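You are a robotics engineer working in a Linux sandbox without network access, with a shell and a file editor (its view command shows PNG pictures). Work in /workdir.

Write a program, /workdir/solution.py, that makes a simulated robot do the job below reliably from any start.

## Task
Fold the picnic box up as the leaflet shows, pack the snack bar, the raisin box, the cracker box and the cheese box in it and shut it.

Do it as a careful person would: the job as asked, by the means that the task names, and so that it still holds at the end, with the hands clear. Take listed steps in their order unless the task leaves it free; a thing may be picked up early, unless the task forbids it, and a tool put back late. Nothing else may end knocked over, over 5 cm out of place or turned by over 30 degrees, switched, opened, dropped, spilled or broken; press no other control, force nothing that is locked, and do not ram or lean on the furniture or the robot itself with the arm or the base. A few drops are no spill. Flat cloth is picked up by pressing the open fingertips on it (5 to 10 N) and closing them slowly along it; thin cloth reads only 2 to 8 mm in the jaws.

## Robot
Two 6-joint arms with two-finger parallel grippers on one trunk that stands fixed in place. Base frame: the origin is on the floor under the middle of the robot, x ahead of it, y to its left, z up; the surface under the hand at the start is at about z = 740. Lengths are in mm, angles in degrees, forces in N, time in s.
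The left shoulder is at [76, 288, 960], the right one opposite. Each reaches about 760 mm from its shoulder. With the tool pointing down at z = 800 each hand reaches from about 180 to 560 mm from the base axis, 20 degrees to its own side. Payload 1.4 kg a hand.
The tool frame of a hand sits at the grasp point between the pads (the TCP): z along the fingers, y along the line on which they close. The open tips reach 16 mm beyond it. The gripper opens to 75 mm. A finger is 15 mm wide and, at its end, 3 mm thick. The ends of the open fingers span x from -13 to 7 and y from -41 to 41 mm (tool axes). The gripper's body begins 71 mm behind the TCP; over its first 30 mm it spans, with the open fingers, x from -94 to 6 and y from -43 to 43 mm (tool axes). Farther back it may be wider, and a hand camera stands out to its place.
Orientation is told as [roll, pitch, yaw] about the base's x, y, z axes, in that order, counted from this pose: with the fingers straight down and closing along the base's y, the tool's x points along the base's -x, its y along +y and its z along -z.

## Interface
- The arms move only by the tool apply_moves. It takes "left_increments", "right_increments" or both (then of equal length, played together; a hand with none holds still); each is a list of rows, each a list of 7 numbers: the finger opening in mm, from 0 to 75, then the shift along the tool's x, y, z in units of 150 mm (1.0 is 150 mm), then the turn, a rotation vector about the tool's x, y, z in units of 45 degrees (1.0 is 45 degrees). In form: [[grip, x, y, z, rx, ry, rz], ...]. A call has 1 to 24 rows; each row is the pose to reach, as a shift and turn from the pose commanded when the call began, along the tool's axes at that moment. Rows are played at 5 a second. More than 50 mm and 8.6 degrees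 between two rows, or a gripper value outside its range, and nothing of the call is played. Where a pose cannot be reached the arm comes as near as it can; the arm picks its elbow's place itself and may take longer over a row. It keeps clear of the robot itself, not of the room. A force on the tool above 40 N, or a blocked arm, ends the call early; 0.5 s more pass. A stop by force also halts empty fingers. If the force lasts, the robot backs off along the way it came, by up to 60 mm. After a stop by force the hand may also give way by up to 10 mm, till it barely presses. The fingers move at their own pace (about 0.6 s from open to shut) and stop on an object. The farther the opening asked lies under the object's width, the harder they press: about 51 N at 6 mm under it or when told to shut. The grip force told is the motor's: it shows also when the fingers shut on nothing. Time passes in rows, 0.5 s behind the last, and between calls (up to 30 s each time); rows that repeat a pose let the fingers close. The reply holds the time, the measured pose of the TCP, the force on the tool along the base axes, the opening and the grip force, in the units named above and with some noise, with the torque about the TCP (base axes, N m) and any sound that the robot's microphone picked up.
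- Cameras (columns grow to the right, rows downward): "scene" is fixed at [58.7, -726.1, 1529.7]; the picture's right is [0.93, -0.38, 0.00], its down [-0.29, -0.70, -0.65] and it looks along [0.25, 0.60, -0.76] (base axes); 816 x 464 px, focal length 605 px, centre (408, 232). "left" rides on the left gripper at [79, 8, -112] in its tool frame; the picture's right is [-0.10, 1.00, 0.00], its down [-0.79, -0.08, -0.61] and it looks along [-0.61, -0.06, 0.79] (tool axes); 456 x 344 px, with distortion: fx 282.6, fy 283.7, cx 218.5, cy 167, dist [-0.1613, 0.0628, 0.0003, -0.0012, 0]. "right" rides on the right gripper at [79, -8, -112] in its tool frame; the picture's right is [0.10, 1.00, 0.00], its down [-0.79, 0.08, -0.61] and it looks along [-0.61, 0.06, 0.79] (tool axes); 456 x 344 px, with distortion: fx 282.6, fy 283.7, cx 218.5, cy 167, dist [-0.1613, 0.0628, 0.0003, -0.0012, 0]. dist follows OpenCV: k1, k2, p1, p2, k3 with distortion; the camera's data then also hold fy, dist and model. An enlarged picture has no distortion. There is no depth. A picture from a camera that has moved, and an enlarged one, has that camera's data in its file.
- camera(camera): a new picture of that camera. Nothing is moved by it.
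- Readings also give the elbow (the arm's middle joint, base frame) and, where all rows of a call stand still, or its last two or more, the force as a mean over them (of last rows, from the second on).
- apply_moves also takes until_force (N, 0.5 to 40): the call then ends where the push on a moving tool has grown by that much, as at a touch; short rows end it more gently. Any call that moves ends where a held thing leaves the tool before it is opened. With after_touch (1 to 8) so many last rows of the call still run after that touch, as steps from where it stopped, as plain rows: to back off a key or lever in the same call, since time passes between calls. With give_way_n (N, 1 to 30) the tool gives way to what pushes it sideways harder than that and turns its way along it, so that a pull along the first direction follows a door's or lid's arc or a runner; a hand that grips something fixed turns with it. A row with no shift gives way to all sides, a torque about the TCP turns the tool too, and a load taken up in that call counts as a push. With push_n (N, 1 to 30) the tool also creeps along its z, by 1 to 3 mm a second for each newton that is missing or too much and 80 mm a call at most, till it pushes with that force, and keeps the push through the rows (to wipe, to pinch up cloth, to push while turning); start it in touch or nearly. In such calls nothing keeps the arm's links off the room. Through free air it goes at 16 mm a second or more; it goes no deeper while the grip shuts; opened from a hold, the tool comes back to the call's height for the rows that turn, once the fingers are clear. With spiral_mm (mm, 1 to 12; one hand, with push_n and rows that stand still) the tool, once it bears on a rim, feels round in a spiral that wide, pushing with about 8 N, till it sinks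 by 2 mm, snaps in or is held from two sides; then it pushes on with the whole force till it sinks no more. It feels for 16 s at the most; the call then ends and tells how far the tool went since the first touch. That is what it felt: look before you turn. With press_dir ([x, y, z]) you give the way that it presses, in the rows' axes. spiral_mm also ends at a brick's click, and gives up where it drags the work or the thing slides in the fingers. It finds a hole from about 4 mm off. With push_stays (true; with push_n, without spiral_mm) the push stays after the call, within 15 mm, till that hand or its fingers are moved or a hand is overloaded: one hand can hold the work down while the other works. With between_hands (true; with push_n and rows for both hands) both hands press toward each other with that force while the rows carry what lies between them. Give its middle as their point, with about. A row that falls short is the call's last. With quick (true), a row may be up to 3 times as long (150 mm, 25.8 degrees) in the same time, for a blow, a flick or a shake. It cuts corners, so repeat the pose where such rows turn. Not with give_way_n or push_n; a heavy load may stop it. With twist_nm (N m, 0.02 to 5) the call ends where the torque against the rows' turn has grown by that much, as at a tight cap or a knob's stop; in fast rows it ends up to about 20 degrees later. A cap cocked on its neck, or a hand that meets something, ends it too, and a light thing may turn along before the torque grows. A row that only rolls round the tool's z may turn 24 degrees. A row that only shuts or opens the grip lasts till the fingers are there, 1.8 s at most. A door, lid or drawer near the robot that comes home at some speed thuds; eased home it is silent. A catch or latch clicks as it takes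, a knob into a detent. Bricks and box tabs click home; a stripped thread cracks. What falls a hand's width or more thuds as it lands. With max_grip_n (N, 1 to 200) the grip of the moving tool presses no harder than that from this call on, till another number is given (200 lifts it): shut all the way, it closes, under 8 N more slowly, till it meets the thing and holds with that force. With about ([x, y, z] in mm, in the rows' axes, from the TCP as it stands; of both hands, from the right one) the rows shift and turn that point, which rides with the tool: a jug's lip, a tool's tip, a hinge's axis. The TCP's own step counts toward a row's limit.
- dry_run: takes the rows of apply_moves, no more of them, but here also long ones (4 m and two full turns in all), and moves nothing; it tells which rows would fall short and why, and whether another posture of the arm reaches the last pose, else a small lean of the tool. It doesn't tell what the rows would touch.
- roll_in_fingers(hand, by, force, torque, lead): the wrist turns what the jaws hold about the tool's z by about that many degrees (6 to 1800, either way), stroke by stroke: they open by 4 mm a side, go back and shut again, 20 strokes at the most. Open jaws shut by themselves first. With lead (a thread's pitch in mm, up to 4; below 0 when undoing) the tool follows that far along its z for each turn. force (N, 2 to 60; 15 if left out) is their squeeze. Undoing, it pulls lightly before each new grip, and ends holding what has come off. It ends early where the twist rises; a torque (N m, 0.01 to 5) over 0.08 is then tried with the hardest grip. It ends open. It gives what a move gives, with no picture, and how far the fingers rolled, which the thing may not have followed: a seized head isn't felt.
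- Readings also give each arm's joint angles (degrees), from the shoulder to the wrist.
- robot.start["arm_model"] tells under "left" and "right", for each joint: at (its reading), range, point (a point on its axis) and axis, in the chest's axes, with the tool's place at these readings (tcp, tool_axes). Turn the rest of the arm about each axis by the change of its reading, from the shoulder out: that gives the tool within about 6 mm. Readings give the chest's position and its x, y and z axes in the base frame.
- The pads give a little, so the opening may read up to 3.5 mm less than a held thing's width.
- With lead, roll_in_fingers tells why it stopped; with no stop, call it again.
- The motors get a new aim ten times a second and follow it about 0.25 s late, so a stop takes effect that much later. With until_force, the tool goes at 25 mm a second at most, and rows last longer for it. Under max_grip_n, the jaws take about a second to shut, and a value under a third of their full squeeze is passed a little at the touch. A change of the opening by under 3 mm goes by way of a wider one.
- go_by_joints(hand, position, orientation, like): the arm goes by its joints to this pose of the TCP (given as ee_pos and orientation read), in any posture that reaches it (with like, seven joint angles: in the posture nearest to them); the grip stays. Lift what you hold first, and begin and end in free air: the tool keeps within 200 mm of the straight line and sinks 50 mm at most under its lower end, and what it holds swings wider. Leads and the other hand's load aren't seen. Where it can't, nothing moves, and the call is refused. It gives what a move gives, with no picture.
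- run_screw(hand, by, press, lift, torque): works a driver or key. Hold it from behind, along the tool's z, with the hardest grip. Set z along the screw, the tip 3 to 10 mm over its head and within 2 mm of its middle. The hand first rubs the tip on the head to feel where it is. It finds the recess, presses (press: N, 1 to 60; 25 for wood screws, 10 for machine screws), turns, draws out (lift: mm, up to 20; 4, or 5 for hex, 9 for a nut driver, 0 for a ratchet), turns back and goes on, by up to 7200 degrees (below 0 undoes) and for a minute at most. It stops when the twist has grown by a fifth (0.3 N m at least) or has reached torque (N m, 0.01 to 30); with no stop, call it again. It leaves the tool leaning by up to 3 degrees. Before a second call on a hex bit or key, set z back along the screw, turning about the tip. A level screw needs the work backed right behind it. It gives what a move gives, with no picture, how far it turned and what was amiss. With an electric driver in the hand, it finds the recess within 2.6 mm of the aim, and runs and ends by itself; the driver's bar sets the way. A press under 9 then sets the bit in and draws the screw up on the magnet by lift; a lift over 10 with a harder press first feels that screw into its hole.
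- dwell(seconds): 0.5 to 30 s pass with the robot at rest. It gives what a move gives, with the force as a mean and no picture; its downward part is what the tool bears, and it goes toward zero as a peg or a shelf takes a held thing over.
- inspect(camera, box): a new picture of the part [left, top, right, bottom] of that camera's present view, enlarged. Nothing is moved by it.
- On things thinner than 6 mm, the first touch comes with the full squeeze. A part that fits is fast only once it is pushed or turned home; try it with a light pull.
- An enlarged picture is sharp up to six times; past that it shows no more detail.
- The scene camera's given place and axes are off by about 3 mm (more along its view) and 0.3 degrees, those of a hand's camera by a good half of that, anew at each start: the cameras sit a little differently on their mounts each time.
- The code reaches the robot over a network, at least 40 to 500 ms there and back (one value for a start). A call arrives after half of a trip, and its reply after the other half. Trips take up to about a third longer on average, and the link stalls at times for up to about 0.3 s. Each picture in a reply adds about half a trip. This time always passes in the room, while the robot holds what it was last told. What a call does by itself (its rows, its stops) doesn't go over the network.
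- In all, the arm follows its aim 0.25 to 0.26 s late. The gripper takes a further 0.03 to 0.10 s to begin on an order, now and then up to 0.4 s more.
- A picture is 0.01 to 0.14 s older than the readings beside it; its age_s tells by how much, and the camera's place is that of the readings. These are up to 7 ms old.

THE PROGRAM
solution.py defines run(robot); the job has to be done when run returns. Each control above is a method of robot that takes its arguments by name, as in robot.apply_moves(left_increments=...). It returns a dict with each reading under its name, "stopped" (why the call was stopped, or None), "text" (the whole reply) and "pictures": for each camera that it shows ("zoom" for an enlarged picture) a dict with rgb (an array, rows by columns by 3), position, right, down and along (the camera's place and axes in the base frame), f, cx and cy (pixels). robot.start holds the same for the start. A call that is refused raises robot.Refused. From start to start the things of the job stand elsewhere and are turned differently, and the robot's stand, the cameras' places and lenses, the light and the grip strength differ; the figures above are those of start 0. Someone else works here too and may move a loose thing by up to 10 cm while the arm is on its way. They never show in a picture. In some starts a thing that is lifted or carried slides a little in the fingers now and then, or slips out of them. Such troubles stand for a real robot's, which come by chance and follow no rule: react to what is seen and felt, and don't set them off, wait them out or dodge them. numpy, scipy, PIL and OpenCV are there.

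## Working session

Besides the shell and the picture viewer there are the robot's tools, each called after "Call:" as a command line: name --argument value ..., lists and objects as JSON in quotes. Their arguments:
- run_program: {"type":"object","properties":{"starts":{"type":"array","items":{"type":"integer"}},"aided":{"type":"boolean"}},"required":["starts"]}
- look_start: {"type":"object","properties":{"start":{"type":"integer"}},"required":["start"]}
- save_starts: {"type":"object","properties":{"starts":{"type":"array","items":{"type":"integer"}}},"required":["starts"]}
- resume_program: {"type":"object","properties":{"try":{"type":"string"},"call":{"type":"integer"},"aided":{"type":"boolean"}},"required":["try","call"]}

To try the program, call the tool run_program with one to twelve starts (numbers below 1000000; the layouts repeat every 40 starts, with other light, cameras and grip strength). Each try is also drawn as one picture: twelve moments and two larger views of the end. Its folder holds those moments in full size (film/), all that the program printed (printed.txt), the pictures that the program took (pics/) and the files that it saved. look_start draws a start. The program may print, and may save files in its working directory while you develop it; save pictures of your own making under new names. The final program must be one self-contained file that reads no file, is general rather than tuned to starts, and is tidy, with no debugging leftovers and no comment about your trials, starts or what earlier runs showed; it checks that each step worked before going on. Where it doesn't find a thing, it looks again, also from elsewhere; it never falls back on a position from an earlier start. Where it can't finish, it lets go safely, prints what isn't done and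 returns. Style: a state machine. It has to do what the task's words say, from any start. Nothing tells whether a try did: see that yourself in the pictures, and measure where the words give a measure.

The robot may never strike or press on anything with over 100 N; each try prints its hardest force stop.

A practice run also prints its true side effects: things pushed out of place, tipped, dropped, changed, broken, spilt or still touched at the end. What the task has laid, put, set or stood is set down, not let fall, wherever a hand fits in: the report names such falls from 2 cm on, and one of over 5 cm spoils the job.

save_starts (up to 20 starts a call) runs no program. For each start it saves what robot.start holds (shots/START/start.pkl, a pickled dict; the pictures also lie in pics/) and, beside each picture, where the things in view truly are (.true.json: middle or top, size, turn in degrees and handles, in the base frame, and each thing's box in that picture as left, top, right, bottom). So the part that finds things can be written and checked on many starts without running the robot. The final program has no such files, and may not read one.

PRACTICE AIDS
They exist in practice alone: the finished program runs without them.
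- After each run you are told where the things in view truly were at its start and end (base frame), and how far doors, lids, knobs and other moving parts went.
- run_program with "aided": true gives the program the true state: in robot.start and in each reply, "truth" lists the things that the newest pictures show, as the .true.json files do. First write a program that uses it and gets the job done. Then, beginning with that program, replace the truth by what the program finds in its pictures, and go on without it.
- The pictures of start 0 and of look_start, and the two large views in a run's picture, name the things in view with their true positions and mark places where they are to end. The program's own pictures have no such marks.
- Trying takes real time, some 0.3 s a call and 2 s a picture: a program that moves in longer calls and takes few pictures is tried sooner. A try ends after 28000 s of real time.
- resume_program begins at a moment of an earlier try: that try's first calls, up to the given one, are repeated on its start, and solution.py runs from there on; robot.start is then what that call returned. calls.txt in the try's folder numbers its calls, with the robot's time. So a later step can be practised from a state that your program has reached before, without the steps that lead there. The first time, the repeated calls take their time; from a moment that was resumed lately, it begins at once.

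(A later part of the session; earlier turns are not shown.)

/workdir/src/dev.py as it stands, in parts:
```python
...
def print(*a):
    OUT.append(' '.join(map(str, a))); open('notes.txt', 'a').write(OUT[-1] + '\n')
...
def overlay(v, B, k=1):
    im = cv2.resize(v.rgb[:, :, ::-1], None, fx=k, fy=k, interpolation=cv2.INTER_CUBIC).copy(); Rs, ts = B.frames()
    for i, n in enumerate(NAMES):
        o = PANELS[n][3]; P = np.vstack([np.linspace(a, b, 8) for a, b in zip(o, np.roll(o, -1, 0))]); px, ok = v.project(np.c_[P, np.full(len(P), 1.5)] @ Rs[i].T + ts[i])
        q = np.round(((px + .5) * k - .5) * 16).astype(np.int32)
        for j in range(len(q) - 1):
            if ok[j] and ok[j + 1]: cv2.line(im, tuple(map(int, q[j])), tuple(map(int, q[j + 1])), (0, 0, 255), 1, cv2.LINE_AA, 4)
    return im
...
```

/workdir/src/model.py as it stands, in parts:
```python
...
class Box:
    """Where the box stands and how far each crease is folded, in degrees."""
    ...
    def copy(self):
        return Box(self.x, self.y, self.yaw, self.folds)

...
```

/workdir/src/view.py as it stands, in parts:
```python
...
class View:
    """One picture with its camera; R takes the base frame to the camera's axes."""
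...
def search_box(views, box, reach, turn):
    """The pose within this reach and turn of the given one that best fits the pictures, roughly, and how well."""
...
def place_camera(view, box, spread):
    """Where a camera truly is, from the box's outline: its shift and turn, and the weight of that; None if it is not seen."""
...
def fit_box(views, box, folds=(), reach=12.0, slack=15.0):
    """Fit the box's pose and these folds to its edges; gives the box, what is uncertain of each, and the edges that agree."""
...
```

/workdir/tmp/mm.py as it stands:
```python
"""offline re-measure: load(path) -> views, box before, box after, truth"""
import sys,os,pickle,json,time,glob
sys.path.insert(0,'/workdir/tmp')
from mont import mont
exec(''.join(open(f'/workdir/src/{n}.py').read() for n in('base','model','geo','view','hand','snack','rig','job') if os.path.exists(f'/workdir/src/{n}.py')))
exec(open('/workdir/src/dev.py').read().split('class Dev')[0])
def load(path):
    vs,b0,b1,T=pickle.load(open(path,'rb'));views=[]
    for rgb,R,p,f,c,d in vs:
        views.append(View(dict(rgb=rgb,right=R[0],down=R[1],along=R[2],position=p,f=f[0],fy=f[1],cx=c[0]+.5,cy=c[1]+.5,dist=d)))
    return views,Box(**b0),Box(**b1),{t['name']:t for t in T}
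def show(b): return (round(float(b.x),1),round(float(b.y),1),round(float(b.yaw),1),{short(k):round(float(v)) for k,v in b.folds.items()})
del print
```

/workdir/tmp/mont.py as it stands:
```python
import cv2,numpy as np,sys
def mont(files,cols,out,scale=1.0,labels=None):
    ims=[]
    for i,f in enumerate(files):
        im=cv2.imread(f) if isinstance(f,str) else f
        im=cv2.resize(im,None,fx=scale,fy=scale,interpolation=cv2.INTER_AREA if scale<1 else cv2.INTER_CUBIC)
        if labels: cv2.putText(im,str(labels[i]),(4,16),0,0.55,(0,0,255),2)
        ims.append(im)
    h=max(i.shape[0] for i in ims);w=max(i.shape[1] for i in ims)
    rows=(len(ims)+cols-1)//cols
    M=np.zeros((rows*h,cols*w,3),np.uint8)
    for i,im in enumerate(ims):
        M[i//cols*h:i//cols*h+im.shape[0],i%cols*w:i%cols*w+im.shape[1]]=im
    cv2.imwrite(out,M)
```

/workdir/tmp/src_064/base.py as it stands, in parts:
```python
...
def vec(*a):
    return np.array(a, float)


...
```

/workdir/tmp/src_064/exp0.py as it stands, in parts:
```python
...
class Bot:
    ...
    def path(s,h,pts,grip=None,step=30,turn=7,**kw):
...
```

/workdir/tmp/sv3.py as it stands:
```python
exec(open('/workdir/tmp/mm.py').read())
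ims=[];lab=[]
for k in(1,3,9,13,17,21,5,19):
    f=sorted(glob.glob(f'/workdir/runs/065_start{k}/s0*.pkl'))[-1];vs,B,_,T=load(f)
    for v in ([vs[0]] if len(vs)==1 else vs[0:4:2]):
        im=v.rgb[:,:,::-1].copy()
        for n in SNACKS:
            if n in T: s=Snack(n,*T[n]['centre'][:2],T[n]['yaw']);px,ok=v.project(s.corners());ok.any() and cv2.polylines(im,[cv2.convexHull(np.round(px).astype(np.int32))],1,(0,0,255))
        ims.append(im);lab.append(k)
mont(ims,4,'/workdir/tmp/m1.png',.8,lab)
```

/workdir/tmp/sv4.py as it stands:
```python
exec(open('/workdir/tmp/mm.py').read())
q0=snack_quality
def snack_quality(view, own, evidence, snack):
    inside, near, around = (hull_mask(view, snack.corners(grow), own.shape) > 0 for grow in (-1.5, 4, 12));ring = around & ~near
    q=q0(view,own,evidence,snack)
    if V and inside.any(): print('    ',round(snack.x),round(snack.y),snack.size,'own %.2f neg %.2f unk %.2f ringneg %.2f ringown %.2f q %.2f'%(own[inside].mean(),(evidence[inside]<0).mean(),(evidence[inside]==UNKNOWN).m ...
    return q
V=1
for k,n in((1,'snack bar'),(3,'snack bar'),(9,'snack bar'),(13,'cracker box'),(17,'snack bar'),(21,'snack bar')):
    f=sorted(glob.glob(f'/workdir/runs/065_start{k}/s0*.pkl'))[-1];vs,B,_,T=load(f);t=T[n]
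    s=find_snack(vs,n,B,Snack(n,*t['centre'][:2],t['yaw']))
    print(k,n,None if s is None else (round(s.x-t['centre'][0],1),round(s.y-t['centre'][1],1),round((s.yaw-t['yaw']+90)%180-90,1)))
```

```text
truly, at the start (base frame, mm): picnic box middle [375.0, -57.0, 741.0], turned -122.0 degrees; snack bar middle [645.0, 131.0, 750.0], turned -170.0 degrees; picnic box inside top [379.0, -59.0, 743.0], turned -122.0 degrees; raisin box middle [543.0, 209.0, 768.0], turned -71.0 degrees; cracker box middle [612.0, -368.0, 768.0], turned -52.0 degrees; cheese box middle [360.0, -406.0, 765.0], turned -38.0 degrees; picnic box right outer wall middle [301.0, -176.0, 741.0], turned to 0.0 degrees (shut 90.0, open 0.0); picnic box right wall top middle [283.0, -206.0, 741.0], turned to 0.0 degrees (shut 90.0, open 0.0); picnic box right inner wall middle [265.0, -235.0, 741.0], turned to 0.0 degrees (shut 90.0, open 0.0); picnic box right front ear middle [222.0, -121.0, 741.0], turned to -0.0 degrees (shut 90.0, open 0.0); picnic box right back ear middle [386.0, -223.0, 741.0], turned to 0.0 degrees (shut 90.0, open 0.0); picnic box front wall middle [292.0, -6.0, 741.0], turned to 0.0 degrees (shut 90.0, open 0.0); picnic box back wall middle [459.0, -109.0, 741.0], turned to -0.0 degrees (shut 90.0, open 0.0); picnic box right lid wing middle [478.0, -263.0, 741.0], turned to 0.0 degrees (shut 90.0, open 0.0); picnic box lid middle [540.0, -160.0, 741.0], turned to -0.0 degrees (shut 90.0, open 0.0); picnic box left front ear middle [364.0, 108.0, 741.0], turned to -0.0 degrees (shut 90.0, open 0.0)
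truly, at the end (base frame, mm): picnic box middle [445.0, 2.0, 741.0], turned -111.0 degrees; snack bar middle [397.0, 465.0, 750.0], turned -135.0 degrees; picnic box inside top [449.0, 0.0, 743.0], turned -111.0 degrees; raisin box middle [505.0, 462.0, 768.0], turned 15.0 degrees; cheese box middle [508.0, -456.0, 765.0], turned -15.0 degrees; picnic box left front ear middle [403.0, 158.0, 758.0], turned to 33.5 degrees (shut 90.0, open 0.0); picnic box right outer wall middle [394.0, -129.0, 742.0], turned to 0.3 degrees (shut 90.0, open 0.0); picnic box right back ear middle [466.0, -151.0, 771.0], turned to -13.2 degrees (shut 90.0, open 0.0); picnic box back wall middle [509.0, -23.0, 773.0], turned to 85.7 degrees (shut 90.0, open 0.0); picnic box right wall top middle [381.0, -161.0, 742.0], turned to 0.6 degrees (shut 90.0, open 0.0); picnic box left wall top middle [509.0, 164.0, 742.0], turned to 0.2 degrees (shut 90.0, open 0.0); picnic box left outer wall middle [496.0, 132.0, 742.0], turned to 0.0 degrees (shut 90.0, open 0.0); picnic box right front ear middle [306.0, -88.0, 742.0], turned to 1.2 degrees (shut 90.0, open 0.0); picnic box left inner wall middle [522.0, 196.0, 742.0], turned to -0.2 degrees (shut 90.0, open 0.0); picnic box front wall middle [354.0, 37.0, 742.0], turned to 0.1 degrees (shut 90.0, open 0.0); picnic box right lid wing middle [471.0, -138.0, 871.0], turned to 1.4 degrees (shut 90.0, open 0.0)
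truly, parts that move: picnic box right outer wall turns from 90 (shut) to 0 (open) degrees: 0 at the start, -0.2 to 2 on the way, 0.3 at the end; picnic box right wall top turns from 90 (shut) to 0 (open) degrees: 0 at the start, 0 to 0.7 on the way, 0.6 at the end; picnic box right inner wall turns from 90 (shut) to 0 (open) degrees: 0 at the start, 0 to 0.5 on the way, 0.5 at the end; picnic box right front ear turns from 90 (shut) to 0 (open) degrees: -0 at the start, -0 to 1.4 on the way, 1.2 at the end; picnic box right back ear turns from 90 (shut) to 0 (open) degrees: 0 at the start, -38.7 to 54.7 on the way, -13.2 at the end; picnic box front wall turns from 90 (shut) to 0 (open) degrees: 0 at the start, 0 to 3.5 on the way, 0.1 at the end; picnic box back wall turns from 90 (shut) to 0 (open) degrees: -0 at the start, -0 to 151.3 on the way, 85.7 at the end; picnic box right lid wing turns from 90 (shut) to 0 (open) degrees: 0 at the start, 0 to 1.5 on the way, 1.4 at the end
121 trouble tip [-104, 154, 34] d [0, 0, 0] a 0 F [0, 2, 2] H 4 | 445 2 -21 LFE34 RBE-13 ba86
TROUBLE a move was cut short: stopped in row 4 (left hand): the force on the tool passed its limit at 40 N (the readings are from after the stop); the commanded pose is now the measured one

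start 24: the program ran to its end; ended at 634 s after 300 calls; force stops 0; side effects: none; picture: runs/066_start24/film.png
truly, at the start (base frame, mm): picnic box middle [321.0, -41.0, 741.0], turned -59.0 degrees; snack bar middle [264.0, 257.0, 750.0], turned 170.0 degrees; picnic box inside top [325.0, -38.0, 743.0], turned -59.0 degrees; raisin box middle [429.0, 298.0, 768.0], turned 105.0 degrees; cracker box middle [257.0, -362.0, 768.0], turned 143.0 degrees; cheese box middle [496.0, -501.0, 765.0], turned -34.0 degrees; picnic box left outer wall middle [249.0, 80.0, 741.0], turned to 0.0 degrees (shut 90.0, open 0.0); picnic box right front ear middle [308.0, -206.0, 741.0], turned to -0.0 degrees (shut 90.0, open 0.0); picnic box left wall top middle [231.0, 110.0, 741.0], turned to 0.0 degrees (shut 90.0, open 0.0); picnic box front wall middle [237.0, -91.0, 741.0], turned to 0.0 degrees (shut 90.0, open 0.0); picnic box left back ear middle [335.0, 125.0, 741.0], turned to 0.0 degrees (shut 90.0, open 0.0); picnic box left inner wall middle [214.0, 139.0, 741.0], turned to 0.0 degrees (shut 90.0, open 0.0); picnic box left front ear middle [169.0, 25.0, 741.0], turned to -0.0 degrees (shut 90.0, open 0.0); picnic box right outer wall middle [393.0, -161.0, 741.0], turned to 0.0 degrees (shut 90.0, open 0.0); picnic box right wall top middle [411.0, -191.0, 741.0], turned to 0.0 degrees (shut 90.0, open 0.0); picnic box back wall middle [406.0, 10.0, 741.0], turned to -0.0 degrees (shut 90.0, open 0.0)
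truly, at the end (base frame, mm): picnic box middle [402.0, 9.0, 741.0], turned -85.0 degrees; picnic box left wall top middle [392.0, 114.0, 804.0], turned to 92.1 degrees (shut 90.0, open 0.0); picnic box right wall top middle [411.0, -96.0, 804.0], turned to 91.6 degrees (shut 90.0, open 0.0); picnic box right front ear middle [373.0, -99.0, 773.0], turned to 89.6 degrees (shut 90.0, open 0.0); picnic box left front ear middle [354.0, 110.0, 773.0], turned to 89.6 degrees (shut 90.0, open 0.0); picnic box left outer wall middle [392.0, 117.0, 773.0], turned to 89.6 degrees (shut 90.0, open 0.0); picnic box left lid wing middle [393.0, 105.0, 779.0], turned to 91.4 degrees (shut 90.0, open 0.0); picnic box left inner wall middle [393.0, 110.0, 773.0], turned to 87.2 degrees (shut 90.0, open 0.0); picnic box right outer wall middle [411.0, -99.0, 773.0], turned to 89.6 degrees (shut 90.0, open 0.0); picnic box right lid wing middle [410.0, -87.0, 779.0], turned to 91.1 degrees (shut 90.0, open 0.0); picnic box right inner wall middle [411.0, -92.0, 773.0], turned to 87.7 degrees (shut 90.0, open 0.0); picnic box lid middle [402.0, 9.0, 802.0], turned to 90.9 degrees (shut 90.0, open 0.0); picnic box front wall middle [334.0, 3.0, 773.0], turned to 86.7 degrees (shut 90.0, open 0.0); picnic box tuck flap middle [338.0, 3.0, 772.0], turned to 88.7 degrees (shut 90.0, open 0.0); picnic box back wall middle [467.0, 15.0, 773.0], turned to 91.2 degrees (shut 90.0, open 0.0); leaflet middle [772.0, -34.0, 873.0], turned -94.0 degrees
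truly, parts that move: picnic box left outer wall turns from 90 (shut) to 0 (open) degrees: 0 at the start, -0.6 to 90.4 on the way, 89.6 at the end; picnic box right front ear turns from 90 (shut) to 0 (open) degrees: -0 at the start, -22.7 to 151.1 on the way, 89.6 at the end; picnic box left wall top turns from 90 (shut) to 0 (open) degrees: 0 at the start, 0 to 97.8 on the way, 92.1 at the end; picnic box front wall turns from 90 (shut) to 0 (open) degrees: 0 at the start, 0 to 126.5 on the way, 86.7 at the end; picnic box left back ear turns from 90 (shut) to 0 (open) degrees: 0 at the start, -38.9 to 146.6 on the way, 89.5 at the end; picnic box left inner wall turns from 90 (shut) to 0 (open) degrees: 0 at the start, 0 to 109.9 on the way, 87.2 at the end; picnic box left front ear turns from 90 (shut) to 0 (open) degrees: -0 at the start, -0 to 153 on the way, 89.6 at the end; picnic box right outer wall turns from 90 (shut) to 0 (open) degrees: 0 at the start, -0.1 to 90.4 on the way, 89.6 at the end
300 end tip [-53, -171, 136] d [2, 1, -2] a 0 F [1, 0, 1] H 1 | 402 9 5 LT92 RT92 RFE90 LFE90 LO90 LW91 LI87 RO90 RW91 RI88 li91 fr87
== done 300 t 633.6
```

```bash
cd /workdir; cp -r src tmp/src_066
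for k in 2 5 9 13 17 19 21 24; do echo "-- $k"; grep -E "creased|thumb|twist 148|^[0-9]+ left|measure.*ba" runs/066_start$k/notes.txt | head -7 | cut -c1-175; done
```

```text
-- 2
95 twist 148.0 2.1 [-0.5, 0.41, -0.04] tip [44, 127, 47] d [-3, -9, 5] a 3 F [-1, 2, 3] H -1 | 399 -77 19 tilt 3 LBE-34 ba141 fr3
97 thumb tip [41, 133, 42] d [-6, -3, 0] a 2 F [1, -2, 0] H 11 | 395 -74 20 LBE-36 ba144 RBE-17
99 creased tip [38, 131, 40] d [-3, -2, 0] a 3 F [-3, -1, 5] H 18 | 395 -73 20 LBE-39 ba151 RBE-42
104 left tip [85, 182, 95] d [0, 1, -2] a 0 F [0, 0, -2] H 0 | 428 6 18 LBE-9 ba84
107 measure 236 est 429.1 4.0 17.8 {'LBE': -10, 'ba': 84} sd [0.4, 0.3, 0.1, 0.2, 0.3] mis 0.008 | 428 6 18 LBE-9
111 measure 44 est 429.8 5.5 17.7 {} sd [1.0, 0.5, 0.3] mis 0.003 | 428 6 18 LBE-9 ba84
117 measure 50 est 430.3 3.9 17.4 {'RFE': 32} sd [0.9, 0.6, 0.3, 0.9] mis 0.004 | 428 6 18 RFE32 LBE-9 ba84
-- 5
90 twist 148.0 2.2 [-0.46, 0.48, -0.06] tip [43, 127, 48] d [-4, -9, 6] a 3 F [0, 1, 5] H -1 | 397 -78 19 tilt 3 LBE-34 ba141 fr3
92 thumb tip [41, 133, 43] d [-6, -2, 1] a 2 F [0, -1, 0] H 9 | 393 -73 20 LBE-36 ba145 RBE-17
94 creased tip [37, 131, 41] d [-4, -3, 1] a 3 F [-5, 1, 7] H 18 | 393 -73 20 LBE-39 ba152 RBE-42
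99 left tip [84, 182, 95] d [-1, 0, -1] a 0 F [0, 0, -2] H 0 | 425 4 17 LBE-9 ba85
102 measure 229 est 427.4 3.1 17.5 {'LBE': -10, 'ba': 85} sd [0.4, 0.3, 0.1, 0.2, 0.3] mis 0.012 | 425 4 17 LBE-9
106 measure 44 est 428.1 3.9 17.4 {} sd [1.0, 0.5, 0.3] mis 0.002 | 425 3 17 LBE-9 ba85
112 measure 51 est 428.8 2.4 17.2 {'RFE': 32} sd [0.9, 0.6, 0.3, 0.9] mis 0.006 | 426 3 17 RFE32 LBE-9 ba85
-- 9
100 twist 148.0 2.0 [-0.42, 0.54, 0.0] tip [42, 127, 48] d [-5, -8, 6] a 3 F [1, 0, 3] H 0 | 401 -75 19 tilt 3 LBE-34 ba142 fr3
102 thumb tip [42, 132, 43] d [-5, -4, 1] a 2 F [-1, -2, -1] H 10 | 398 -72 20 LBE-36 ba145 RBE-19
104 creased tip [38, 131, 42] d [-4, -3, 2] a 3 F [-1, -2, 5] H 19 | 398 -72 20 LBE-39 ba151 RBE-42
109 left tip [84, 181, 95] d [-1, 0, -2] a 0 F [0, 0, -2] H 0 | 430 6 18 LBE-9 ba85
112 measure 253 est 429.7 2.1 17.5 {'LBE': -9, 'ba': 85} sd [0.4, 0.3, 0.1, 0.2, 0.3] mis 0.008 | 430 6 18 LBE-9
116 measure 43 est 430.1 3.0 17.7 {} sd [1.0, 0.4, 0.3] mis 0.003 | 432 5 18 LBE-9 ba85
122 measure 48 est 430.9 1.2 17.4 {'RFE': 33} sd [0.9, 0.6, 0.3, 0.9] mis 0.004 | 432 5 17 RFE33 LBE-9 ba85
-- 13
102 twist 148.0 2.0 [-0.49, 0.54, -0.15] tip [43, 128, 48] d [-4, -8, 5] a 3 F [0, 1, 7] H 0 | 400 -79 19 tilt 3 LBE-34 ba141 fr3
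104 thumb tip [41, 132, 42] d [-6, -4, 0] a 2 F [0, -3, -1] H 10 | 395 -76 19 LBE-36 ba144 RBE-17
106 creased tip [38, 131, 41] d [-4, -3, 1] a 3 F [-3, 0, 5] H 17 | 395 -76 19 LBE-39 ba151 RBE-40
111 left tip [86, 182, 94] d [0, 0, -2] a 0 F [-1, 0, -2] H 0 | 430 3 17 LBE-9 ba85
114 measure 237 est 428.3 2.9 17.2 {'LBE': -10, 'ba': 85} sd [0.4, 0.3, 0.1, 0.2, 0.3] mis 0.009 | 430 3 17 LBE-9
118 measure 50 est 429.9 3.8 17.0 {} sd [1.0, 0.4, 0.3] mis 0.003 | 431 3 17 LBE-9 ba85
124 measure 50 est 430.4 1.9 16.9 {'RFE': 21} sd [0.9, 0.6, 0.3, 1.0] mis 0.007 | 431 2 17 RFE20 LBE-9 ba85
-- 17
96 twist 148.0 2.3 [0.4, 0.59, 0.02] tip [42, -127, 48] d [-5, 8, 6] a 3 F [1, 0, 4] H 0 | 398 77 -19 tilt 2 RBE-34 ba142 fr2
98 thumb tip [41, -131, 43] d [-6, 4, 1] a 2 F [0, 2, 1] H 7 | 394 74 -19 RBE-36 ba144 LBE-17
100 creased tip [38, -130, 43] d [-3, 4, 3] a 3 F [-1, 2, 6] H 17 | 394 74 -19 RBE-38 ba151 LBE-40
105 left tip [85, -181, 95] d [-1, 0, -1] a 0 F [1, 0, -2] H 0 | 424 -5 -16 RBE-7 ba86
108 measure 256 est 424.0 -3.4 -15.3 {'RBE': -8, 'ba': 86} sd [0.3, 0.3, 0.1, 0.2, 0.3] mis 0.007 | 424 -5 -16 RBE-7
112 measure 52 est 423.9 -3.6 -15.4 {} sd [1.0, 0.4, 0.3] mis 0.002 | 425 -5 -16 RBE-7 ba86
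118 measure 48 est 424.3 -3.1 -15.4 {'LFE': 33} sd [0.9, 0.6, 0.3, 0.9] mis 0.007 | 425 -5 -15 LFE32 RBE-7 ba86
-- 19
101 twist 148.0 2.1 [0.47, 0.55, 0.13] tip [43, -127, 48] d [-4, 9, 6] a 3 F [0, -1, 5] H 0 | 399 81 -19 tilt 3 RBE-34 ba141 fr3
103 thumb tip [42, -132, 44] d [-5, 3, 2] a 2 F [0, 2, 0] H 10 | 396 77 -20 RBE-36 ba145 LBE-18
105 creased tip [39, -131, 43] d [-2, 3, 3] a 3 F [-3, 1, 6] H 18 | 396 77 -19 RBE-38 ba151 LBE-41
110 left tip [85, -182, 98] d [-1, -1, 1] a 0 F [4, -3, -1] H 0 | 429 -1 -17 RBE-9 ba85 LBE-20
113 measure 259 est 428.8 -2.0 -17.1 {'RBE': -9, 'ba': 85} sd [0.4, 0.3, 0.1, 0.2, 0.3] mis 0.013 | 429 -1 -17 RBE-9
117 measure 48 est 430.4 -3.7 -17.1 {} sd [1.0, 0.4, 0.3] mis 0.002 | 430 0 -17 RBE-9 ba85
123 measure 48 est 430.8 -2.4 -16.9 {'LFE': 33} sd [0.9, 0.6, 0.3, 0.9] mis 0.008 | 431 0 -17 LFE33 RBE-9 ba85
-- 21
96 twist 148.0 2.0 [0.49, 0.48, 0.04] tip [44, -126, 49] d [-3, 9, 7] a 3 F [1, -1, 2] H 0 | 407 78 -19 tilt 3 RBE-34 ba142 fr3
98 thumb tip [42, -131, 44] d [-5, 5, 2] a 2 F [0, 2, 1] H 9 | 402 76 -20 RBE-36 ba145 LBE-18
100 creased tip [39, -129, 43] d [-2, 5, 3] a 3 F [-1, 1, 5] H 17 | 402 76 -19 RBE-39 ba151 LBE-42
105 left tip [84, -182, 94] d [-2, 0, -2] a 0 F [0, 0, -2] H 0 | 441 0 -22 RBE-13 ba86
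108 measure 240 est 436.1 -1.1 -21.4 {'RBE': -14, 'ba': 87} sd [0.4, 0.3, 0.1, 0.2, 0.3] mis 0.012 | 441 0 -22 RBE-13
112 measure 48 est 437.0 -0.9 -21.4 {} sd [1.0, 0.4, 0.3] mis 0.002 | 443 1 -22 RBE-13 ba86
118 measure 46 est 437.7 -0.2 -21.2 {'LFE': 33} sd [1.0, 0.6, 0.3, 0.9] mis 0.005 | 443 1 -22 LFE34 RBE-13 ba86
-- 24
87 twist 148.0 2.1 [-0.61, 0.72, -0.27] tip [41, 126, 48] d [-6, -10, 6] a 3 F [1, 1, 2] H 0 | 402 -74 20 tilt 3 LBE-34 ba142 fr3
89 thumb tip [40, 131, 43] d [-7, -5, 0] a 2 F [0, -2, 2] H 10 | 398 -71 20 LBE-36 ba145 RBE-19
91 creased tip [36, 130, 42] d [-5, -4, 2] a 3 F [-2, 0, 8] H 19 | 398 -71 20 LBE-39 ba152 RBE-43
96 left tip [85, 182, 94] d [-1, 1, -3] a 0 F [1, 0, -2] H 0 | 431 9 18 LBE-10 ba86
99 measure 228 est 430.7 3.7 18.5 {'LBE': -11, 'ba': 85} sd [0.4, 0.3, 0.1, 0.2, 0.3] mis 0.01 | 431 9 18 LBE-10
103 measure 51 est 432.1 4.2 18.4 {} sd [1.0, 0.4, 0.3] mis 0.004 | 433 8 18 LBE-10 ba85
109 measure 49 est 432.8 2.8 18.3 {'RFE': 32} sd [0.9, 0.6, 0.3, 0.9] mis 0.009 | 433 8 18 RFE32 LBE-10 ba85
```

```bash
cd /workdir; sed -i 's/^for k,n in.*/for k,n in((1,"cracker box"),(3,"cracker box")):/; s/065_start/066_start/' tmp/sv4.py; python3 tmp/sv4.py; sed -i 's/^for k in(.*/for k in(1,3):/; s/065_start/066_start/; s/,4,.\/workdir\/tmp\/m1.png.,.8/,2,"\/workdir\/tmp\/m1.png",1/' tmp/sv3.py; python3 tmp/sv3.py; grep -h "scan\|park crack" runs/066_start[13]/notes.txt | cut -c1-150; tail -12 runs/066_start21/notes.txt | cut -c1-180
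```

```text
     718 -376 [56. 52. 22.] own 0.05 neg 0.01 unk 0.02 ringneg 0.83 ringown 0.07 q 0.00
     715 -378 [56. 52. 22.] own 0.04 neg 0.02 unk 0.03 ringneg 0.85 ringown 0.07 q 0.00
1 cracker box None
3 cracker box None
33 scan 1 snac 595 196 (-3 3 0) chee 701 -244 (2 -1 16) crac 686 -384 (-2 -1 4) rais 454 221 (-3 -0 14) | 413 -72 8 
52 park cracker box 11.3 (90, 47, np.float64(0.0)) [500.0, -460.0, -15.0] tip [52, 541, 62] d [2, 3, 0] a 0 F [2, 1, -1] H 0 | 413 -72 8 
33 scan 1 snac 494 264 (-6 3 0) chee 326 -247 (-6 1 -11) crac 723 -107 (-4 -1 -2) rais 745 248 (-5 2 1) | 419 -28 17 
51 park cracker box 0.3 (160, 47, np.float64(13.0)) [385.0, -460.0, -15.0] tip [232, 439, 59] d [0, 0, -2] a 0 F [-1, 0, -2] H 0 | 419 -28 17 
105 left tip [84, -182, 94] d [-2, 0, -2] a 0 F [0, 0, -2] H 0 | 441 0 -22 RBE-13 ba86
108 measure 240 est 436.1 -1.1 -21.4 {'RBE': -14, 'ba': 87} sd [0.4, 0.3, 0.1, 0.2, 0.3] mis 0.012 | 441 0 -22 RBE-13
== raise_front 108 t 188.9
112 measure 48 est 437.0 -0.9 -21.4 {} sd [1.0, 0.4, 0.3] mis 0.002 | 443 1 -22 RBE-13 ba86
114 touch -2.9 tip [-93, 143, 1] d [-2, 1, -2] a 0 F [-2, 0, 6] H 26 | 443 1 -22 RBE-13 ba86
115 pry in tip [-92, 130, 0] d [-1, -4, -2] a 0 F [2, 6, 12] H 27 | 443 1 -22 RBE-13 ba86
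116 pry top tip [-94, 89, 46] d [-3, -22, -5] a 5 F [1, 1, 0] H 28 | 443 1 -22 LFE71 RBE-13 ba86
118 measure 46 est 437.7 -0.2 -21.2 {'LFE': 33} sd [1.0, 0.6, 0.3, 0.9] mis 0.005 | 443 1 -22 LFE34 RBE-13 ba86
== crease_front 118 t 209.8
   ! 121 stopped in row 4 (left hand): the force on the tool passed its limit at 40 N (the readings
121 trouble tip [-104, 154, 34] d [0, 0, 0] a 0 F [0, 2, 2] H 4 | 445 2 -21 LFE34 RBE-13 ba86
TROUBLE a move was cut short: stopped in row 4 (left hand): the force on the tool passed its limit at 40 N (the readings are from after the stop); the commanded pose is now the mea
```

View /workdir/tmp/m1.png

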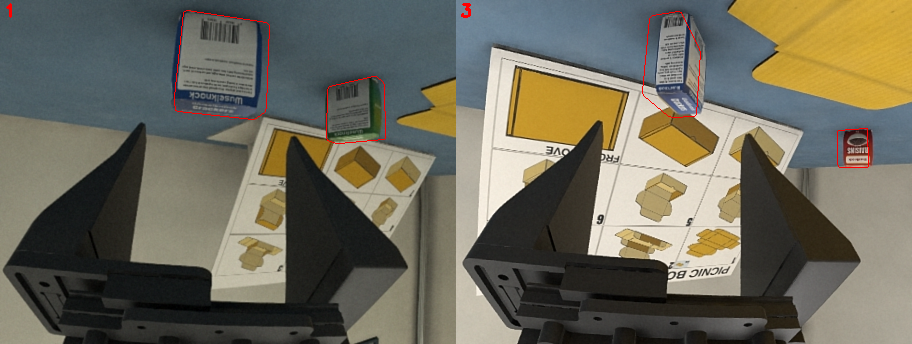

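```bash
cd /workdir; cat > tmp/ba.py <<'E'
import pickle,sys
run=sys.argv[1];words=sys.argv[2].split(',')
for k in sys.argv[3:]:
    L=pickle.load(open(f'/workdir/runs/{run}_start{k}/log.pkl','rb'));last=None;out=[]
    for n,name,r,q in L:
        T={t['name'][11:]:t.get('now') for t in r.get('truth',[])}
        v=tuple(None if T.get(w) is None else round(T[w]) for w in words)
        if None not in v and (last is None or max(abs(a-b) for a,b in zip(v,last))>=2): out.append('%d:%s'%(n,'/'.join(map(str,v))));last=v
    print(k,' '.join(out))
E
python3 tmp/ba.py 066 "back wall" 2 5 9 13 17 19 24 | sed 's/ [0-9]*:15[0-9] /\n/' | cut -c1-330; grep "^==" runs/066_start9/notes.txt | tr '\n' ' '; echo; grep "^==" runs/066_start17/notes.txt | tr '\n' ' '
```

```text
2 4:0 91:61 92:59 94:93 95:141 97:144
100:144 102:87 103:84 128:82 146:79 178:86 282:91
5 4:0 86:60 87:58 89:92 90:141 91:143 92:145
94:152 95:144 97:87 98:85 141:80 185:86 291:91
9 1:0 96:61 98:59 99:93 100:142 102:145
105:145 107:87 108:85 152:79 170:77 175:79 196:72
13 1:0 98:61 99:59 101:92 102:141 104:144 105:149
107:144 109:87 110:85 135:83 152:92 153:80 185:85
17 1:0 92:61 94:59 95:92 96:142 98:144 99:149
101:144 103:88 104:86 129:84 147:80
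19 16:0 97:61 98:59 100:93 101:141 102:143 103:145
106:144 108:87 109:85 134:83 170:80 199:85 293:91
24 4:0 83:60 86:92 87:142 88:144
92:145 94:87 101:85 132:83 161:81 170:85
== survey 0 t 0.0 == calibrate 2 t 3.2 == find_all 27 t 25.7 == clear_table 33 t 32.0 == clear_table 42 t 53.6 == clear_table 53 t 72.0 == clear_table 62 t 89.9 == clear_table 72 t 105.6 == square_up 72 t 105.6 == raise_back 80 t 124.2 == crease_back 91 t 146.4 == raise_front 112 t 195.8 == crease_front 122 t 216.7 == first_ears 139 t 257.2 == second_ears 157 t 298.5 == first_side 172 t 335.3 == roll_side 181 t 349.9 == second_side 194 t 378.9 == roll_side 207 t 398.3 
== survey 0 t 0.0 == calibrate 2 t 2.5 == find_all 27 t 30.4 == clear_table 33 t 37.9 == clear_table 42 t 58.6 == clear_table 51 t 78.8 == clear_table 60 t 96.5 == clear_table 69 t 115.6 == square_up 69 t 115.6 == raise_back 77 t 132.7 == crease_back 87 t 156.5 == raise_front 108 t 209.6 == crease_front 118 t 232.8 == first_ears 134 t 274.8 == second_ears 152 t 319.7 == first_side 167 t 359.1 == roll_side 176 t 375.2 
```

```bash
cd /workdir; cat > tmp/bb.py <<'E'
import pickle,sys,re
run,k,c0,c1=sys.argv[1],sys.argv[2],int(sys.argv[3]),int(sys.argv[4]);words=sys.argv[5].split(',')
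L=pickle.load(open(f'/workdir/runs/{run}_start{k}/log.pkl','rb'))
N={}
for l in open(f'/workdir/runs/{run}_start{k}/notes.txt'):
    m=re.match(r'(\d+) ([a-z ]+?)( [-\d]| tip|$)',l)
    if m: N[int(m[1])]=m[2]
out=[];last=None
for n,name,r,q in L:
    if c0<=n<=c1:
        T={t['name'][11:]:t.get('now') for t in r.get('truth',[])}
        v='/'.join('-' if T.get(w) is None else '%.0f'%T[w] for w in words)
        if v!=last or n in N: out.append('%d%s %s'%(n,'('+N[n]+')' if n in N else '',v))
        last=v
print(k,'; '.join(out))
E
python3 tmp/bb.py 066 17 134 189 "back wall,left back ear,right back ear"; python3 tmp/bb.py 066 9 139 210 "back wall,left back ear,right back ear";python3 tmp/bb.py 066 2 128 190 "back wall,left back ear,right back ear"
```

```text
17 134(measure) -/-/-7; 135 -/-/-; 136 -/-/-7; 137 84/-/-; 138(rim) 84/-/-7; 140(ear) -/-19/-; 141(ear) 84/-19/-; 142(creased) 84/-19/-; 143(ear in) -/-19/-; 144 84/-19/-; 145 -/-17/-; 146(ear) -/37/-; 147(ear) 80/143/-; 148(creased) 80/143/-; 149(ear in) -/82/-; 154 80/82/-; 156(rim) 80/82/-; 158(ear) -/82/-7; 159(ear) -/82/-7; 160(creased) -/82/-7; 161(ear in) -/82/-7; 163 -/82/-4; 164(ear) -/82/66; 165(ear) 81/82/141; 166(creased) 80/82/141; 167(ear in) -/82/80; 168 80/82/-; 169(measure) 80/82/-; 170(lifted) 80/82/-; 171(in) -/82/80; 172(under) -/82/80; 173 -/81/80; 174(half) -/81/80; 175 -/81/88; 176(upright) -/81/88; 177 -/81/89; 178(held) -/81/89; 179(tab) -/81/89; 180(tab) -/81/90; 181(tab) -/81/90; 182(tab) -/81/90; 183(tab) -/81/90; 184(tab) -/81/90; 185(tab) -/81/90; 187 -/81/82; 188(tab) -/81/116; 189(trouble) -/81/84
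9 139(measure) -/-9/-; 140 -/-/-; 141 84/-/-; 143(rim) 84/-/-; 145(ear) -/-9/-; 146(ear) 84/-9/-; 147(creased) 84/-9/-; 148(ear in) -/-9/-; 149 84/-9/-; 150 -/-4/-; 151(ear) -/64/-; 152(ear) 79/146/-; 153(creased) 79/146/-; 154(ear in) -/83/-; 161(rim) 79/83/-; 163(ear) -/83/-20; 164(ear) -/83/-20; 165(creased) -/83/-20; 166(ear in) -/83/-20; 168 -/83/-25; 169(ear) -/83/-25; 170(ear) 77/83/-24; 171(creased) 77/-/-24; 172(ear in) -/83/-24; 173 77/83/-; 174(measure) 77/83/-; 175(lifted) 79/83/-; 176(in) -/83/-15; 177(under) -/83/-15; 179(half) -/83/-; 181(upright) -/83/-; 182 -/83/-30; 183(held) -/83/-30; 184(tab) -/83/-30; 185(tab) -/83/-29; 186(tab) -/83/-28; 187(tab) -/83/-28; 188(tab) -/83/-28; 190(tab) -/83/-28; 191(rolled) -/83/-; 195 -/-/-30; 196 72/-/-; 198(rim) 72/-/-29; 200(measure) 72/-/-29; 201(lifted) 72/-/-30; 202(in) -/83/-; 203(under) -/83/-; 205(half) -/83/-; 206 -/87/-; 207(upright) -/88/-; 208 -/92/-; 209(held) -/92/-; 210(trouble) -/89/-
2 128(twist) 82/-/-20; 130(left) 82/-/-20; 131 -/-9/-; 133(measure) -/-9/-; 134 -/-/-; 135 82/-/-; 136 83/-/-; 137(rim) 82/-/-; 139(ear) -/-9/-; 140(ear) 82/-9/-; 141(creased) 82/-9/-; 142(ear in) -/-9/-; 143 82/-9/-; 144 -/-4/-; 145(ear) -/64/-; 146(ear) 79/144/-; 147(creased) 79/144/-; 148(ear in) -/82/-; 155(rim) 79/82/-; 157(ear) -/82/-20; 158(ear) -/82/-20; 159(creased) -/82/-20; 160(ear in) -/82/-20; 162 -/82/-21; 163(ear) -/82/68; 164(ear) 80/82/146; 165(creased) 80/82/145; 166(ear in) -/82/83; 167 80/82/-; 168(measure) 80/82/-; 169(lifted) 80/82/-; 170(in) -/82/83; 171(under) -/82/83; 173(half) -/82/83; 174 -/82/88; 175(upright) -/82/88; 176 -/82/89; 177(held) -/82/89; 178(tab) 86/82/90; 179(tab) -/82/90; 180(tab) -/82/90; 182(tab) -/82/90; 183(rolled) -/82/90; 187 -/-/90; 188 86/-/90; 190(rim) 86/-/90
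```

```bash
cd /workdir; for k in 17 2; do sed -n '/== first_side/,/== second_side/p' runs/066_start$k/notes.txt | cut -c1-165 | head -22; done; for k in 5 13 19 24; do grep -E "held|tab " runs/066_start$k/notes.txt | head -2 | cut -c1-150; done
```

```text
== first_side 167 t 359.1
169 measure 148 est 405.4 -7.0 -3.8 {} sd [1.4, 0.6, 0.3] mis 0.002 | 405 -4 -4 LFE88 fr84 LBE82 ba80
170 lifted tip [-23, -258, 7] d [-1, 0, 0] a 0 F [0, 0, 1] H -1 | 405 -5 -3 tilt 12 LFE88 fr72 LBE82 ba80
171 in tip [-21, -227, 20] d [1, 0, -2] a 0 F [1, -1, -2] H -1 | 404 -5 -3 tilt 13 LFE88 fr72 RT2 RO5 LBE82 RFE87 RBE80
172 under tip [-22, -226, 27] d [0, 0, -2] a 0 F [0, -1, -1] H 13 | 406 -5 -3 RI6 LFE88 fr84 RT6 RO10 LBE82 RFE87 RBE80
172 follow [403.6, -5.9, -3.7] tip [-22, -226, 27] d [0, 0, -2] a 0 F [0, -1, -1] H 13 | 406 -5 -3 RI6 LFE88 fr84 RT6 RO10 LBE82 RFE87 RBE80
174 half tip [-22, -173, 87] d [0, 2, 1] a 0 F [4, -2, -2] H 15 | 406 -5 -3 RI8 LFE88 RT8 fr83 RO46 RFE87 RBE80 LBE81
175 follow [403.1, -6.1, -3.7] tip [-24, -111, 110] d [-2, 1, 1] a 0 F [0, -1, -2] H 13 | 406 -5 -3 RI6 LFE88 RT7 fr83 RFE88 RO82 RBE88 LBE81
176 upright tip [-23, -111, 110] d [-1, 1, 1] a 0 F [3, 0, 0] H 14 | 406 -5 -3 RI6 LFE88 RT7 fr87 RFE89 RO83 RBE88 LBE81
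== roll_side 176 t 375.2
178 held tip [-23, -101, 44] d [-1, -4, -4] a 1 F [-1, 2, 4] H 15 | 406 -6 -3 RFE89 RT70 RO88 RI67 LFE88 fr87 RBE89 LBE81
179 tab 88.5 72.9 82.9 [75.6  9.3] open 32.2 0.1 [-1, 0, 2]
180 squeezed -101.1 [0.8, -0.3, 0.2] tip [-22, -101, 18] d [0, 4, 0] a 0 F [0, 0, 0] H 14 | 406 -6 -3 RFE90 RO90 RI112 RT68 LFE88 fr87 RBE90 LBE81
180 tab 90.0 68.5 111.5 [101.8   3.3] open 8.4 53.9 [0, 0, 0]
181 tab 90.3 69.3 110.7 [101.7   3.2] open 8.7 29.9 [2, 0, 5]
182 tab 90.3 68.0 112.0 [101.8   3.4] open 8.4 54.1 [0, 0, -2]
183 tab 90.3 69.1 110.9 [101.7   3.2] open 9.3 15.1 [0, 1, 15]
184 tab 90.3 66.0 113.9 [101.8   3.6] open 8.4 54.3 [0, 0, 0]
185 tab 90.1 67.3 112.6 [101.7   3.5] open 9.6 0.9 [0, 0, 4]
188 pressed tip [-22, -80, 62] d [-5, 18, -5] a 5 F [1, 3, 18] H 13 | 406 -7 -4 RI76 LFE88 RFE88 RT40 RO72 fr87 RBE116 LBE81
188 tab 72.0 39.8 75.8 [61.9 59.5] open 3.5 0.1 [1, 3, 18]
189 trouble tip [-19, -97, 96] d [-2, 1, -1] a 0 F [4, 2, -1] H 12 | 406 -7 -4 LFE88 RI68 fr87 RFE87 RT39 RO52 RBE84 LBE81
== first_side 166 t 389.3
168 measure 153 est 411.2 -1.8 4.5 {} sd [1.4, 0.6, 0.3] mis 0.001 | 408 4 5 LFE88 fr84 LBE82 ba80
169 lifted tip [-22, -259, 8] d [0, -1, 1] a 0 F [-1, 0, 1] H -1 | 409 2 5 tilt 12 LFE88 fr72 LBE82 ba80
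170 in tip [-20, -228, 20] d [2, -2, -2] a 0 F [4, -2, -2] H -1 | 408 3 5 tilt 11 RI2 LFE88 fr73 RT3 RO5 LBE82 RFE88 RBE83
171 under tip [-21, -226, 26] d [1, -1, -2] a 0 F [0, -2, -1] H 14 | 411 1 5 RI6 LFE88 fr83 RT6 RO11 LBE82 RFE88 RBE83
171 follow [411.2, -1.6, 4.7] tip [-21, -226, 26] d [1, -1, -2] a 0 F [0, -2, -1] H 14 | 411 1 5 RI6 LFE88 fr83 RT6 RO11 LBE82 RFE88 RBE83
173 half tip [-21, -175, 87] d [1, 1, 1] a 0 F [3, -1, -1] H 13 | 411 1 5 RI7 LFE88 RT8 fr83 RO47 RFE88 RBE83 LBE82
174 follow [411.2, -1.7, 4.7] tip [-22, -111, 110] d [0, 2, 0] a 0 F [2, 0, -1] H 13 | 411 1 5 RI6 LFE88 RT7 fr83 RFE89 RO85 RBE88 LBE82
175 upright tip [-22, -111, 110] d [0, 2, 0] a 0 F [-3, 0, 1] H 15 | 411 1 5 RI6 LFE88 RT6 fr87 RFE89 RO85 RBE88 LBE82
== roll_side 175 t 407.1
177 held tip [-24, -103, 43] d [-2, -6, -6] a 1 F [0, 3, 4] H 14 | 411 0 5 RFE89 RT94 RO88 RI43 LFE88 fr87 RBE89 LBE82
178 tab 89.0 98.0 58.0 [75.5  5.9] open 32.1 1.2 [-2, -1, 1]
179 squeezed -103.8 [0.2, -0.0, -0.2] tip [-21, -104, 18] d [1, 2, 0] a 0 F [-1, 0, 0] H 16 | 411 1 5 RFE90 RO90 RI110 RT70 LFE88 RBE90 fr87 LBE82
179 tab 90.1 69.6 110.5 [101.8   3.2] open 8.4 55.1 [-1, 0, 0]
   ! 180 click, click
180 tab 90.4 79.8 100.5 [101.7   2. ] open 9.5 7.0 [0, 0, 10]
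182 pressed tip [-22, -103, 62] d [-5, -2, -5] a 0 F [0, 0, 27] H 13 | 411 -1 5 RT95 RFE90 LFE88 RI86 RO90 fr87 RBE90 LBE82
182 tab 89.9 94.6 85.8 [101.8   0.3] open 3.1 0.0 [0, 0, 27]
183 rolled tip [-18, -101, 96] d [-1, 0, -1] a 0 F [0, 0, -1] H 15 | 411 -1 5 RT94 LFE88 fr87 RFE90 RI86 RO90 RBE90 LBE82
183 follow [412.1, -3.2, 4.6] tip [-18, -101, 96] d [-1, 0, -1] a 0 F [0, 0, -1] H 15 | 411 -1 5 RT94 LFE88 fr87 RFE90 RI86 RO90 RBE90 LBE82
== second_side 186 t 434.5
   ! 171 stopped in row 19 (right hand): the held thing left the tool; the commanded pose is now th
174 held tip [-22, -106, 41] d [0, -8, -8] a 2 F [0, 2, 4] H 16 | 405 0 4 RFE89 RT94 RO88 RI46 LFE87 fr87 RBE89 LBE83
184 held tip [-23, -104, 42] d [-1, -7, -7] a 1 F [0, 2, 3] H 12 | 410 2 4 RFE89 RT90 RO88 RI50 LFE87 RBE89 fr87 LBE82
185 tab 88.9 95.4 60.6 [75.5  6.3] open 32.0 0.8 [-3, -1, 3]
183 held tip [-24, -103, 43] d [-2, -6, -6] a 1 F [-1, 2, 4] H 13 | 405 2 -2 RFE89 RT75 RO88 RI63 LFE88 fr87 RBE89 LBE80
184 tab 88.6 83.2 73.2 [75.9  7.7] open 31.5 0.4 [-2, -1, 3]
169 held tip [-23, -103, 42] d [-1, -6, -7] a 1 F [1, 2, 3] H 13 | 404 10 4 RFE89 RT88 RO88 RI52 LFE87 fr87 RBE89 LBE83
170 tab 88.9 95.2 60.7 [75.4  6.4] open 31.6 0.8 [-2, -1, 2]
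```

```bash
cd /workdir; grep -h calibrated runs/066*/notes.txt | cut -c1-22 | tr '\n' ';'; echo; grep -h " touch" runs/066*/notes.txt | cut -d' ' -f3 | tr '\n' ' '; echo; tail -7 runs/066_start13/notes.txt | cut -c1-250; python3 - <<'E'
import pickle
L=pickle.load(open('/workdir/runs/066_start13/log.pkl','rb'))
print(L[-1][2]['text'][:900])
E
ls runs/066_start21/pics | head -20 | tr '\n' ' '
```

```text
27 calibrated 13 2.5 t;27 calibrated 13 1.8 t;27 calibrated 13 1.7 t;27 calibrated 13 2.3 t;27 calibrated 13 4.0 t;27 calibrated 11 44.2 ;27 calibrated 13 2.3 t;27 calibrated 13 2.5 t;27 calibrated 13 1.4 t;27 calibrated 13 1.6 t;
-0.9 -1.3 -0.0 -1.4 -0.3 0.1 1.0 0.7 0.0 -2.9 -0.4 -0.2 -0.3 -1.1 0.3 0.3 
286 wing in tip [68, 148, 166] d [1, -1, 0] a 0 F [-6, -2, 0] H 6 | 411 0 4 LW90 tu3 RW91 li-4 LT87 LBE90 LO90 LI93 LFE90 RT91
289 tuck creased tip [61, -62, 197] d [0, 1, 2] a 0 F [0, -1, 5] H 0 | 411 0 4 tilt 5 RW91 tu94 RT91 RBE90 RI88 RO90 RFE90 ba86 LW90
293 left tuck tip [41, -107, 240] d [2, 0, 2] a 0 F [4, 0, 0] H 0 | 413 3 4 RW91 tu53 RT91 RBE90 RO90 RI88 RFE90 ba86 LW90
== shut_lid 293 t 605.2
   ! 294 row 9 (row 9: joint 4 at its end (1 is at the shoulder); short by 20.0 mm and 1.0 degrees)
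294 trouble tip [112, -42, 270] d [0, 0, 0] a 0 F [-2, -1, 0] H 0 | 413 3 4 tu53 RW91 LW90 RT91 ba86 RBE90 RI88 RO90 LT87
TROUBLE a move was cut short: out of reach
time_s: 608.2
left_ee_pos: [315.3, 453.5, 899.8]
left_orientation: [-1.2, 2.0, -18.8]
left_wrist_force: [0.6, 0.8, 0.2]
left_wrist_torque: [-0.05, 0.0, -0.03]
left_opening: 48.0
left_finger_force: 0.0
left_joint angles: [-24.9, 16.9, 0.0, 104.0, 61.4, 90.5, -43.7]
left_elbow: [147.9, 341.0, 1213.0]
right_ee_pos: [522.5, -49.3, 1020.8]
right_orientation: [-8.9, -40.7, 97.6]
right_wrist_force: [-2.1, -1.4, -0.1]
right_wrist_torque: [0.01, 0.01, 0.03]
right_opening: 0.0
right_finger_force: 37.4
right_joint angles: [21.3, 54.6, 0.0, 18.3, 85.1, 53.9, -65.7]
right_elbow: [279.2, -215.1, 1112.8]
right hand out of reach, approached as far as the arm can: row 9 (row 9: joint 4 at its end (1 is at the shoulder); short by 20.0 mm and 1.0 degrees)
right joints allow a turn about the tool's z of: [0.0, -50.0]
chest position: [0.1, 0.0, 960.1]
chest axes: [[1.0, 0.0, 0.0], [0.0, 1.0, 0.0], [0.0, 0.0,
000_left.json 000_left.png 000_right.json 000_right.png 000_scene.json 000_scene.png 002_scene.json 002_scene.png 003_scene.json 003_scene.png 006_left.json 006_left.png 007_right.json 007_right.png 011_left.json 011_left.png 012_right.json 012_right.png 015_left.json 015_left.png 
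```

```bash
cd /workdir; cat > tmp/c2.py <<'E'
exec(open('/workdir/tmp/mm.py').read())
def pic(f):
    d=json.load(open(f[:-4]+'.json'));d['rgb']=cv2.imread(f)[:,:,::-1].copy();return d
def calviews(run):
    fs=sorted(glob.glob(f'/workdir/runs/{run}/pics/0[0-2]*.png'));fs=[f for f in fs if 2<=int(os.path.basename(f)[:3])<=27]
    return fs
if __name__=='__main__':
    run=sys.argv[1];fs=calviews(run);sc=View(pic(fs[0]));B=fit_box([sc],search_box([sc],Box(360,0,0),200,42)[0])[0];print(show(B));ims=[];lab=[]
    for f in fs[2:]:
        v=View(pic(f));r=place_camera(v,B,vec(15,15,15,5,5,5));print(os.path.basename(f),None if r is None else r[0].round(1))
        ims.append(overlay(v,B));lab.append(os.path.basename(f)[:5])
    mont(ims,4,'/workdir/tmp/m1.png',.7,lab)
E
python3 tmp/c2.py 066_start21
```

```text
(371.6, -54.4, -31.8, {})
006_left.png None
007_right.png [-3.7  2.8 -0.2 -1.6 -0.7  2.8]
011_left.png None
012_right.png [-3.8  2.8 -1.  -2.5 -0.9  2.1]
015_left.png [-0.1 12.7 -2.5  2.7  4.2  2.8]
016_right.png [-3.7  3.3  1.1 -1.5 -0.3  3. ]
020_left.png [-2.1 10.4 -5.6  1.7  5.5  2.8]
021_right.png [-4.8  4.2 -0.1 -1.5 -0.4  3. ]
024_left.png [ 1.   4.4 -4.2  0.7  7.   2.3]
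025_right.png [-4.6  3.7 -1.1 -1.2 -1.4  2.4]
```

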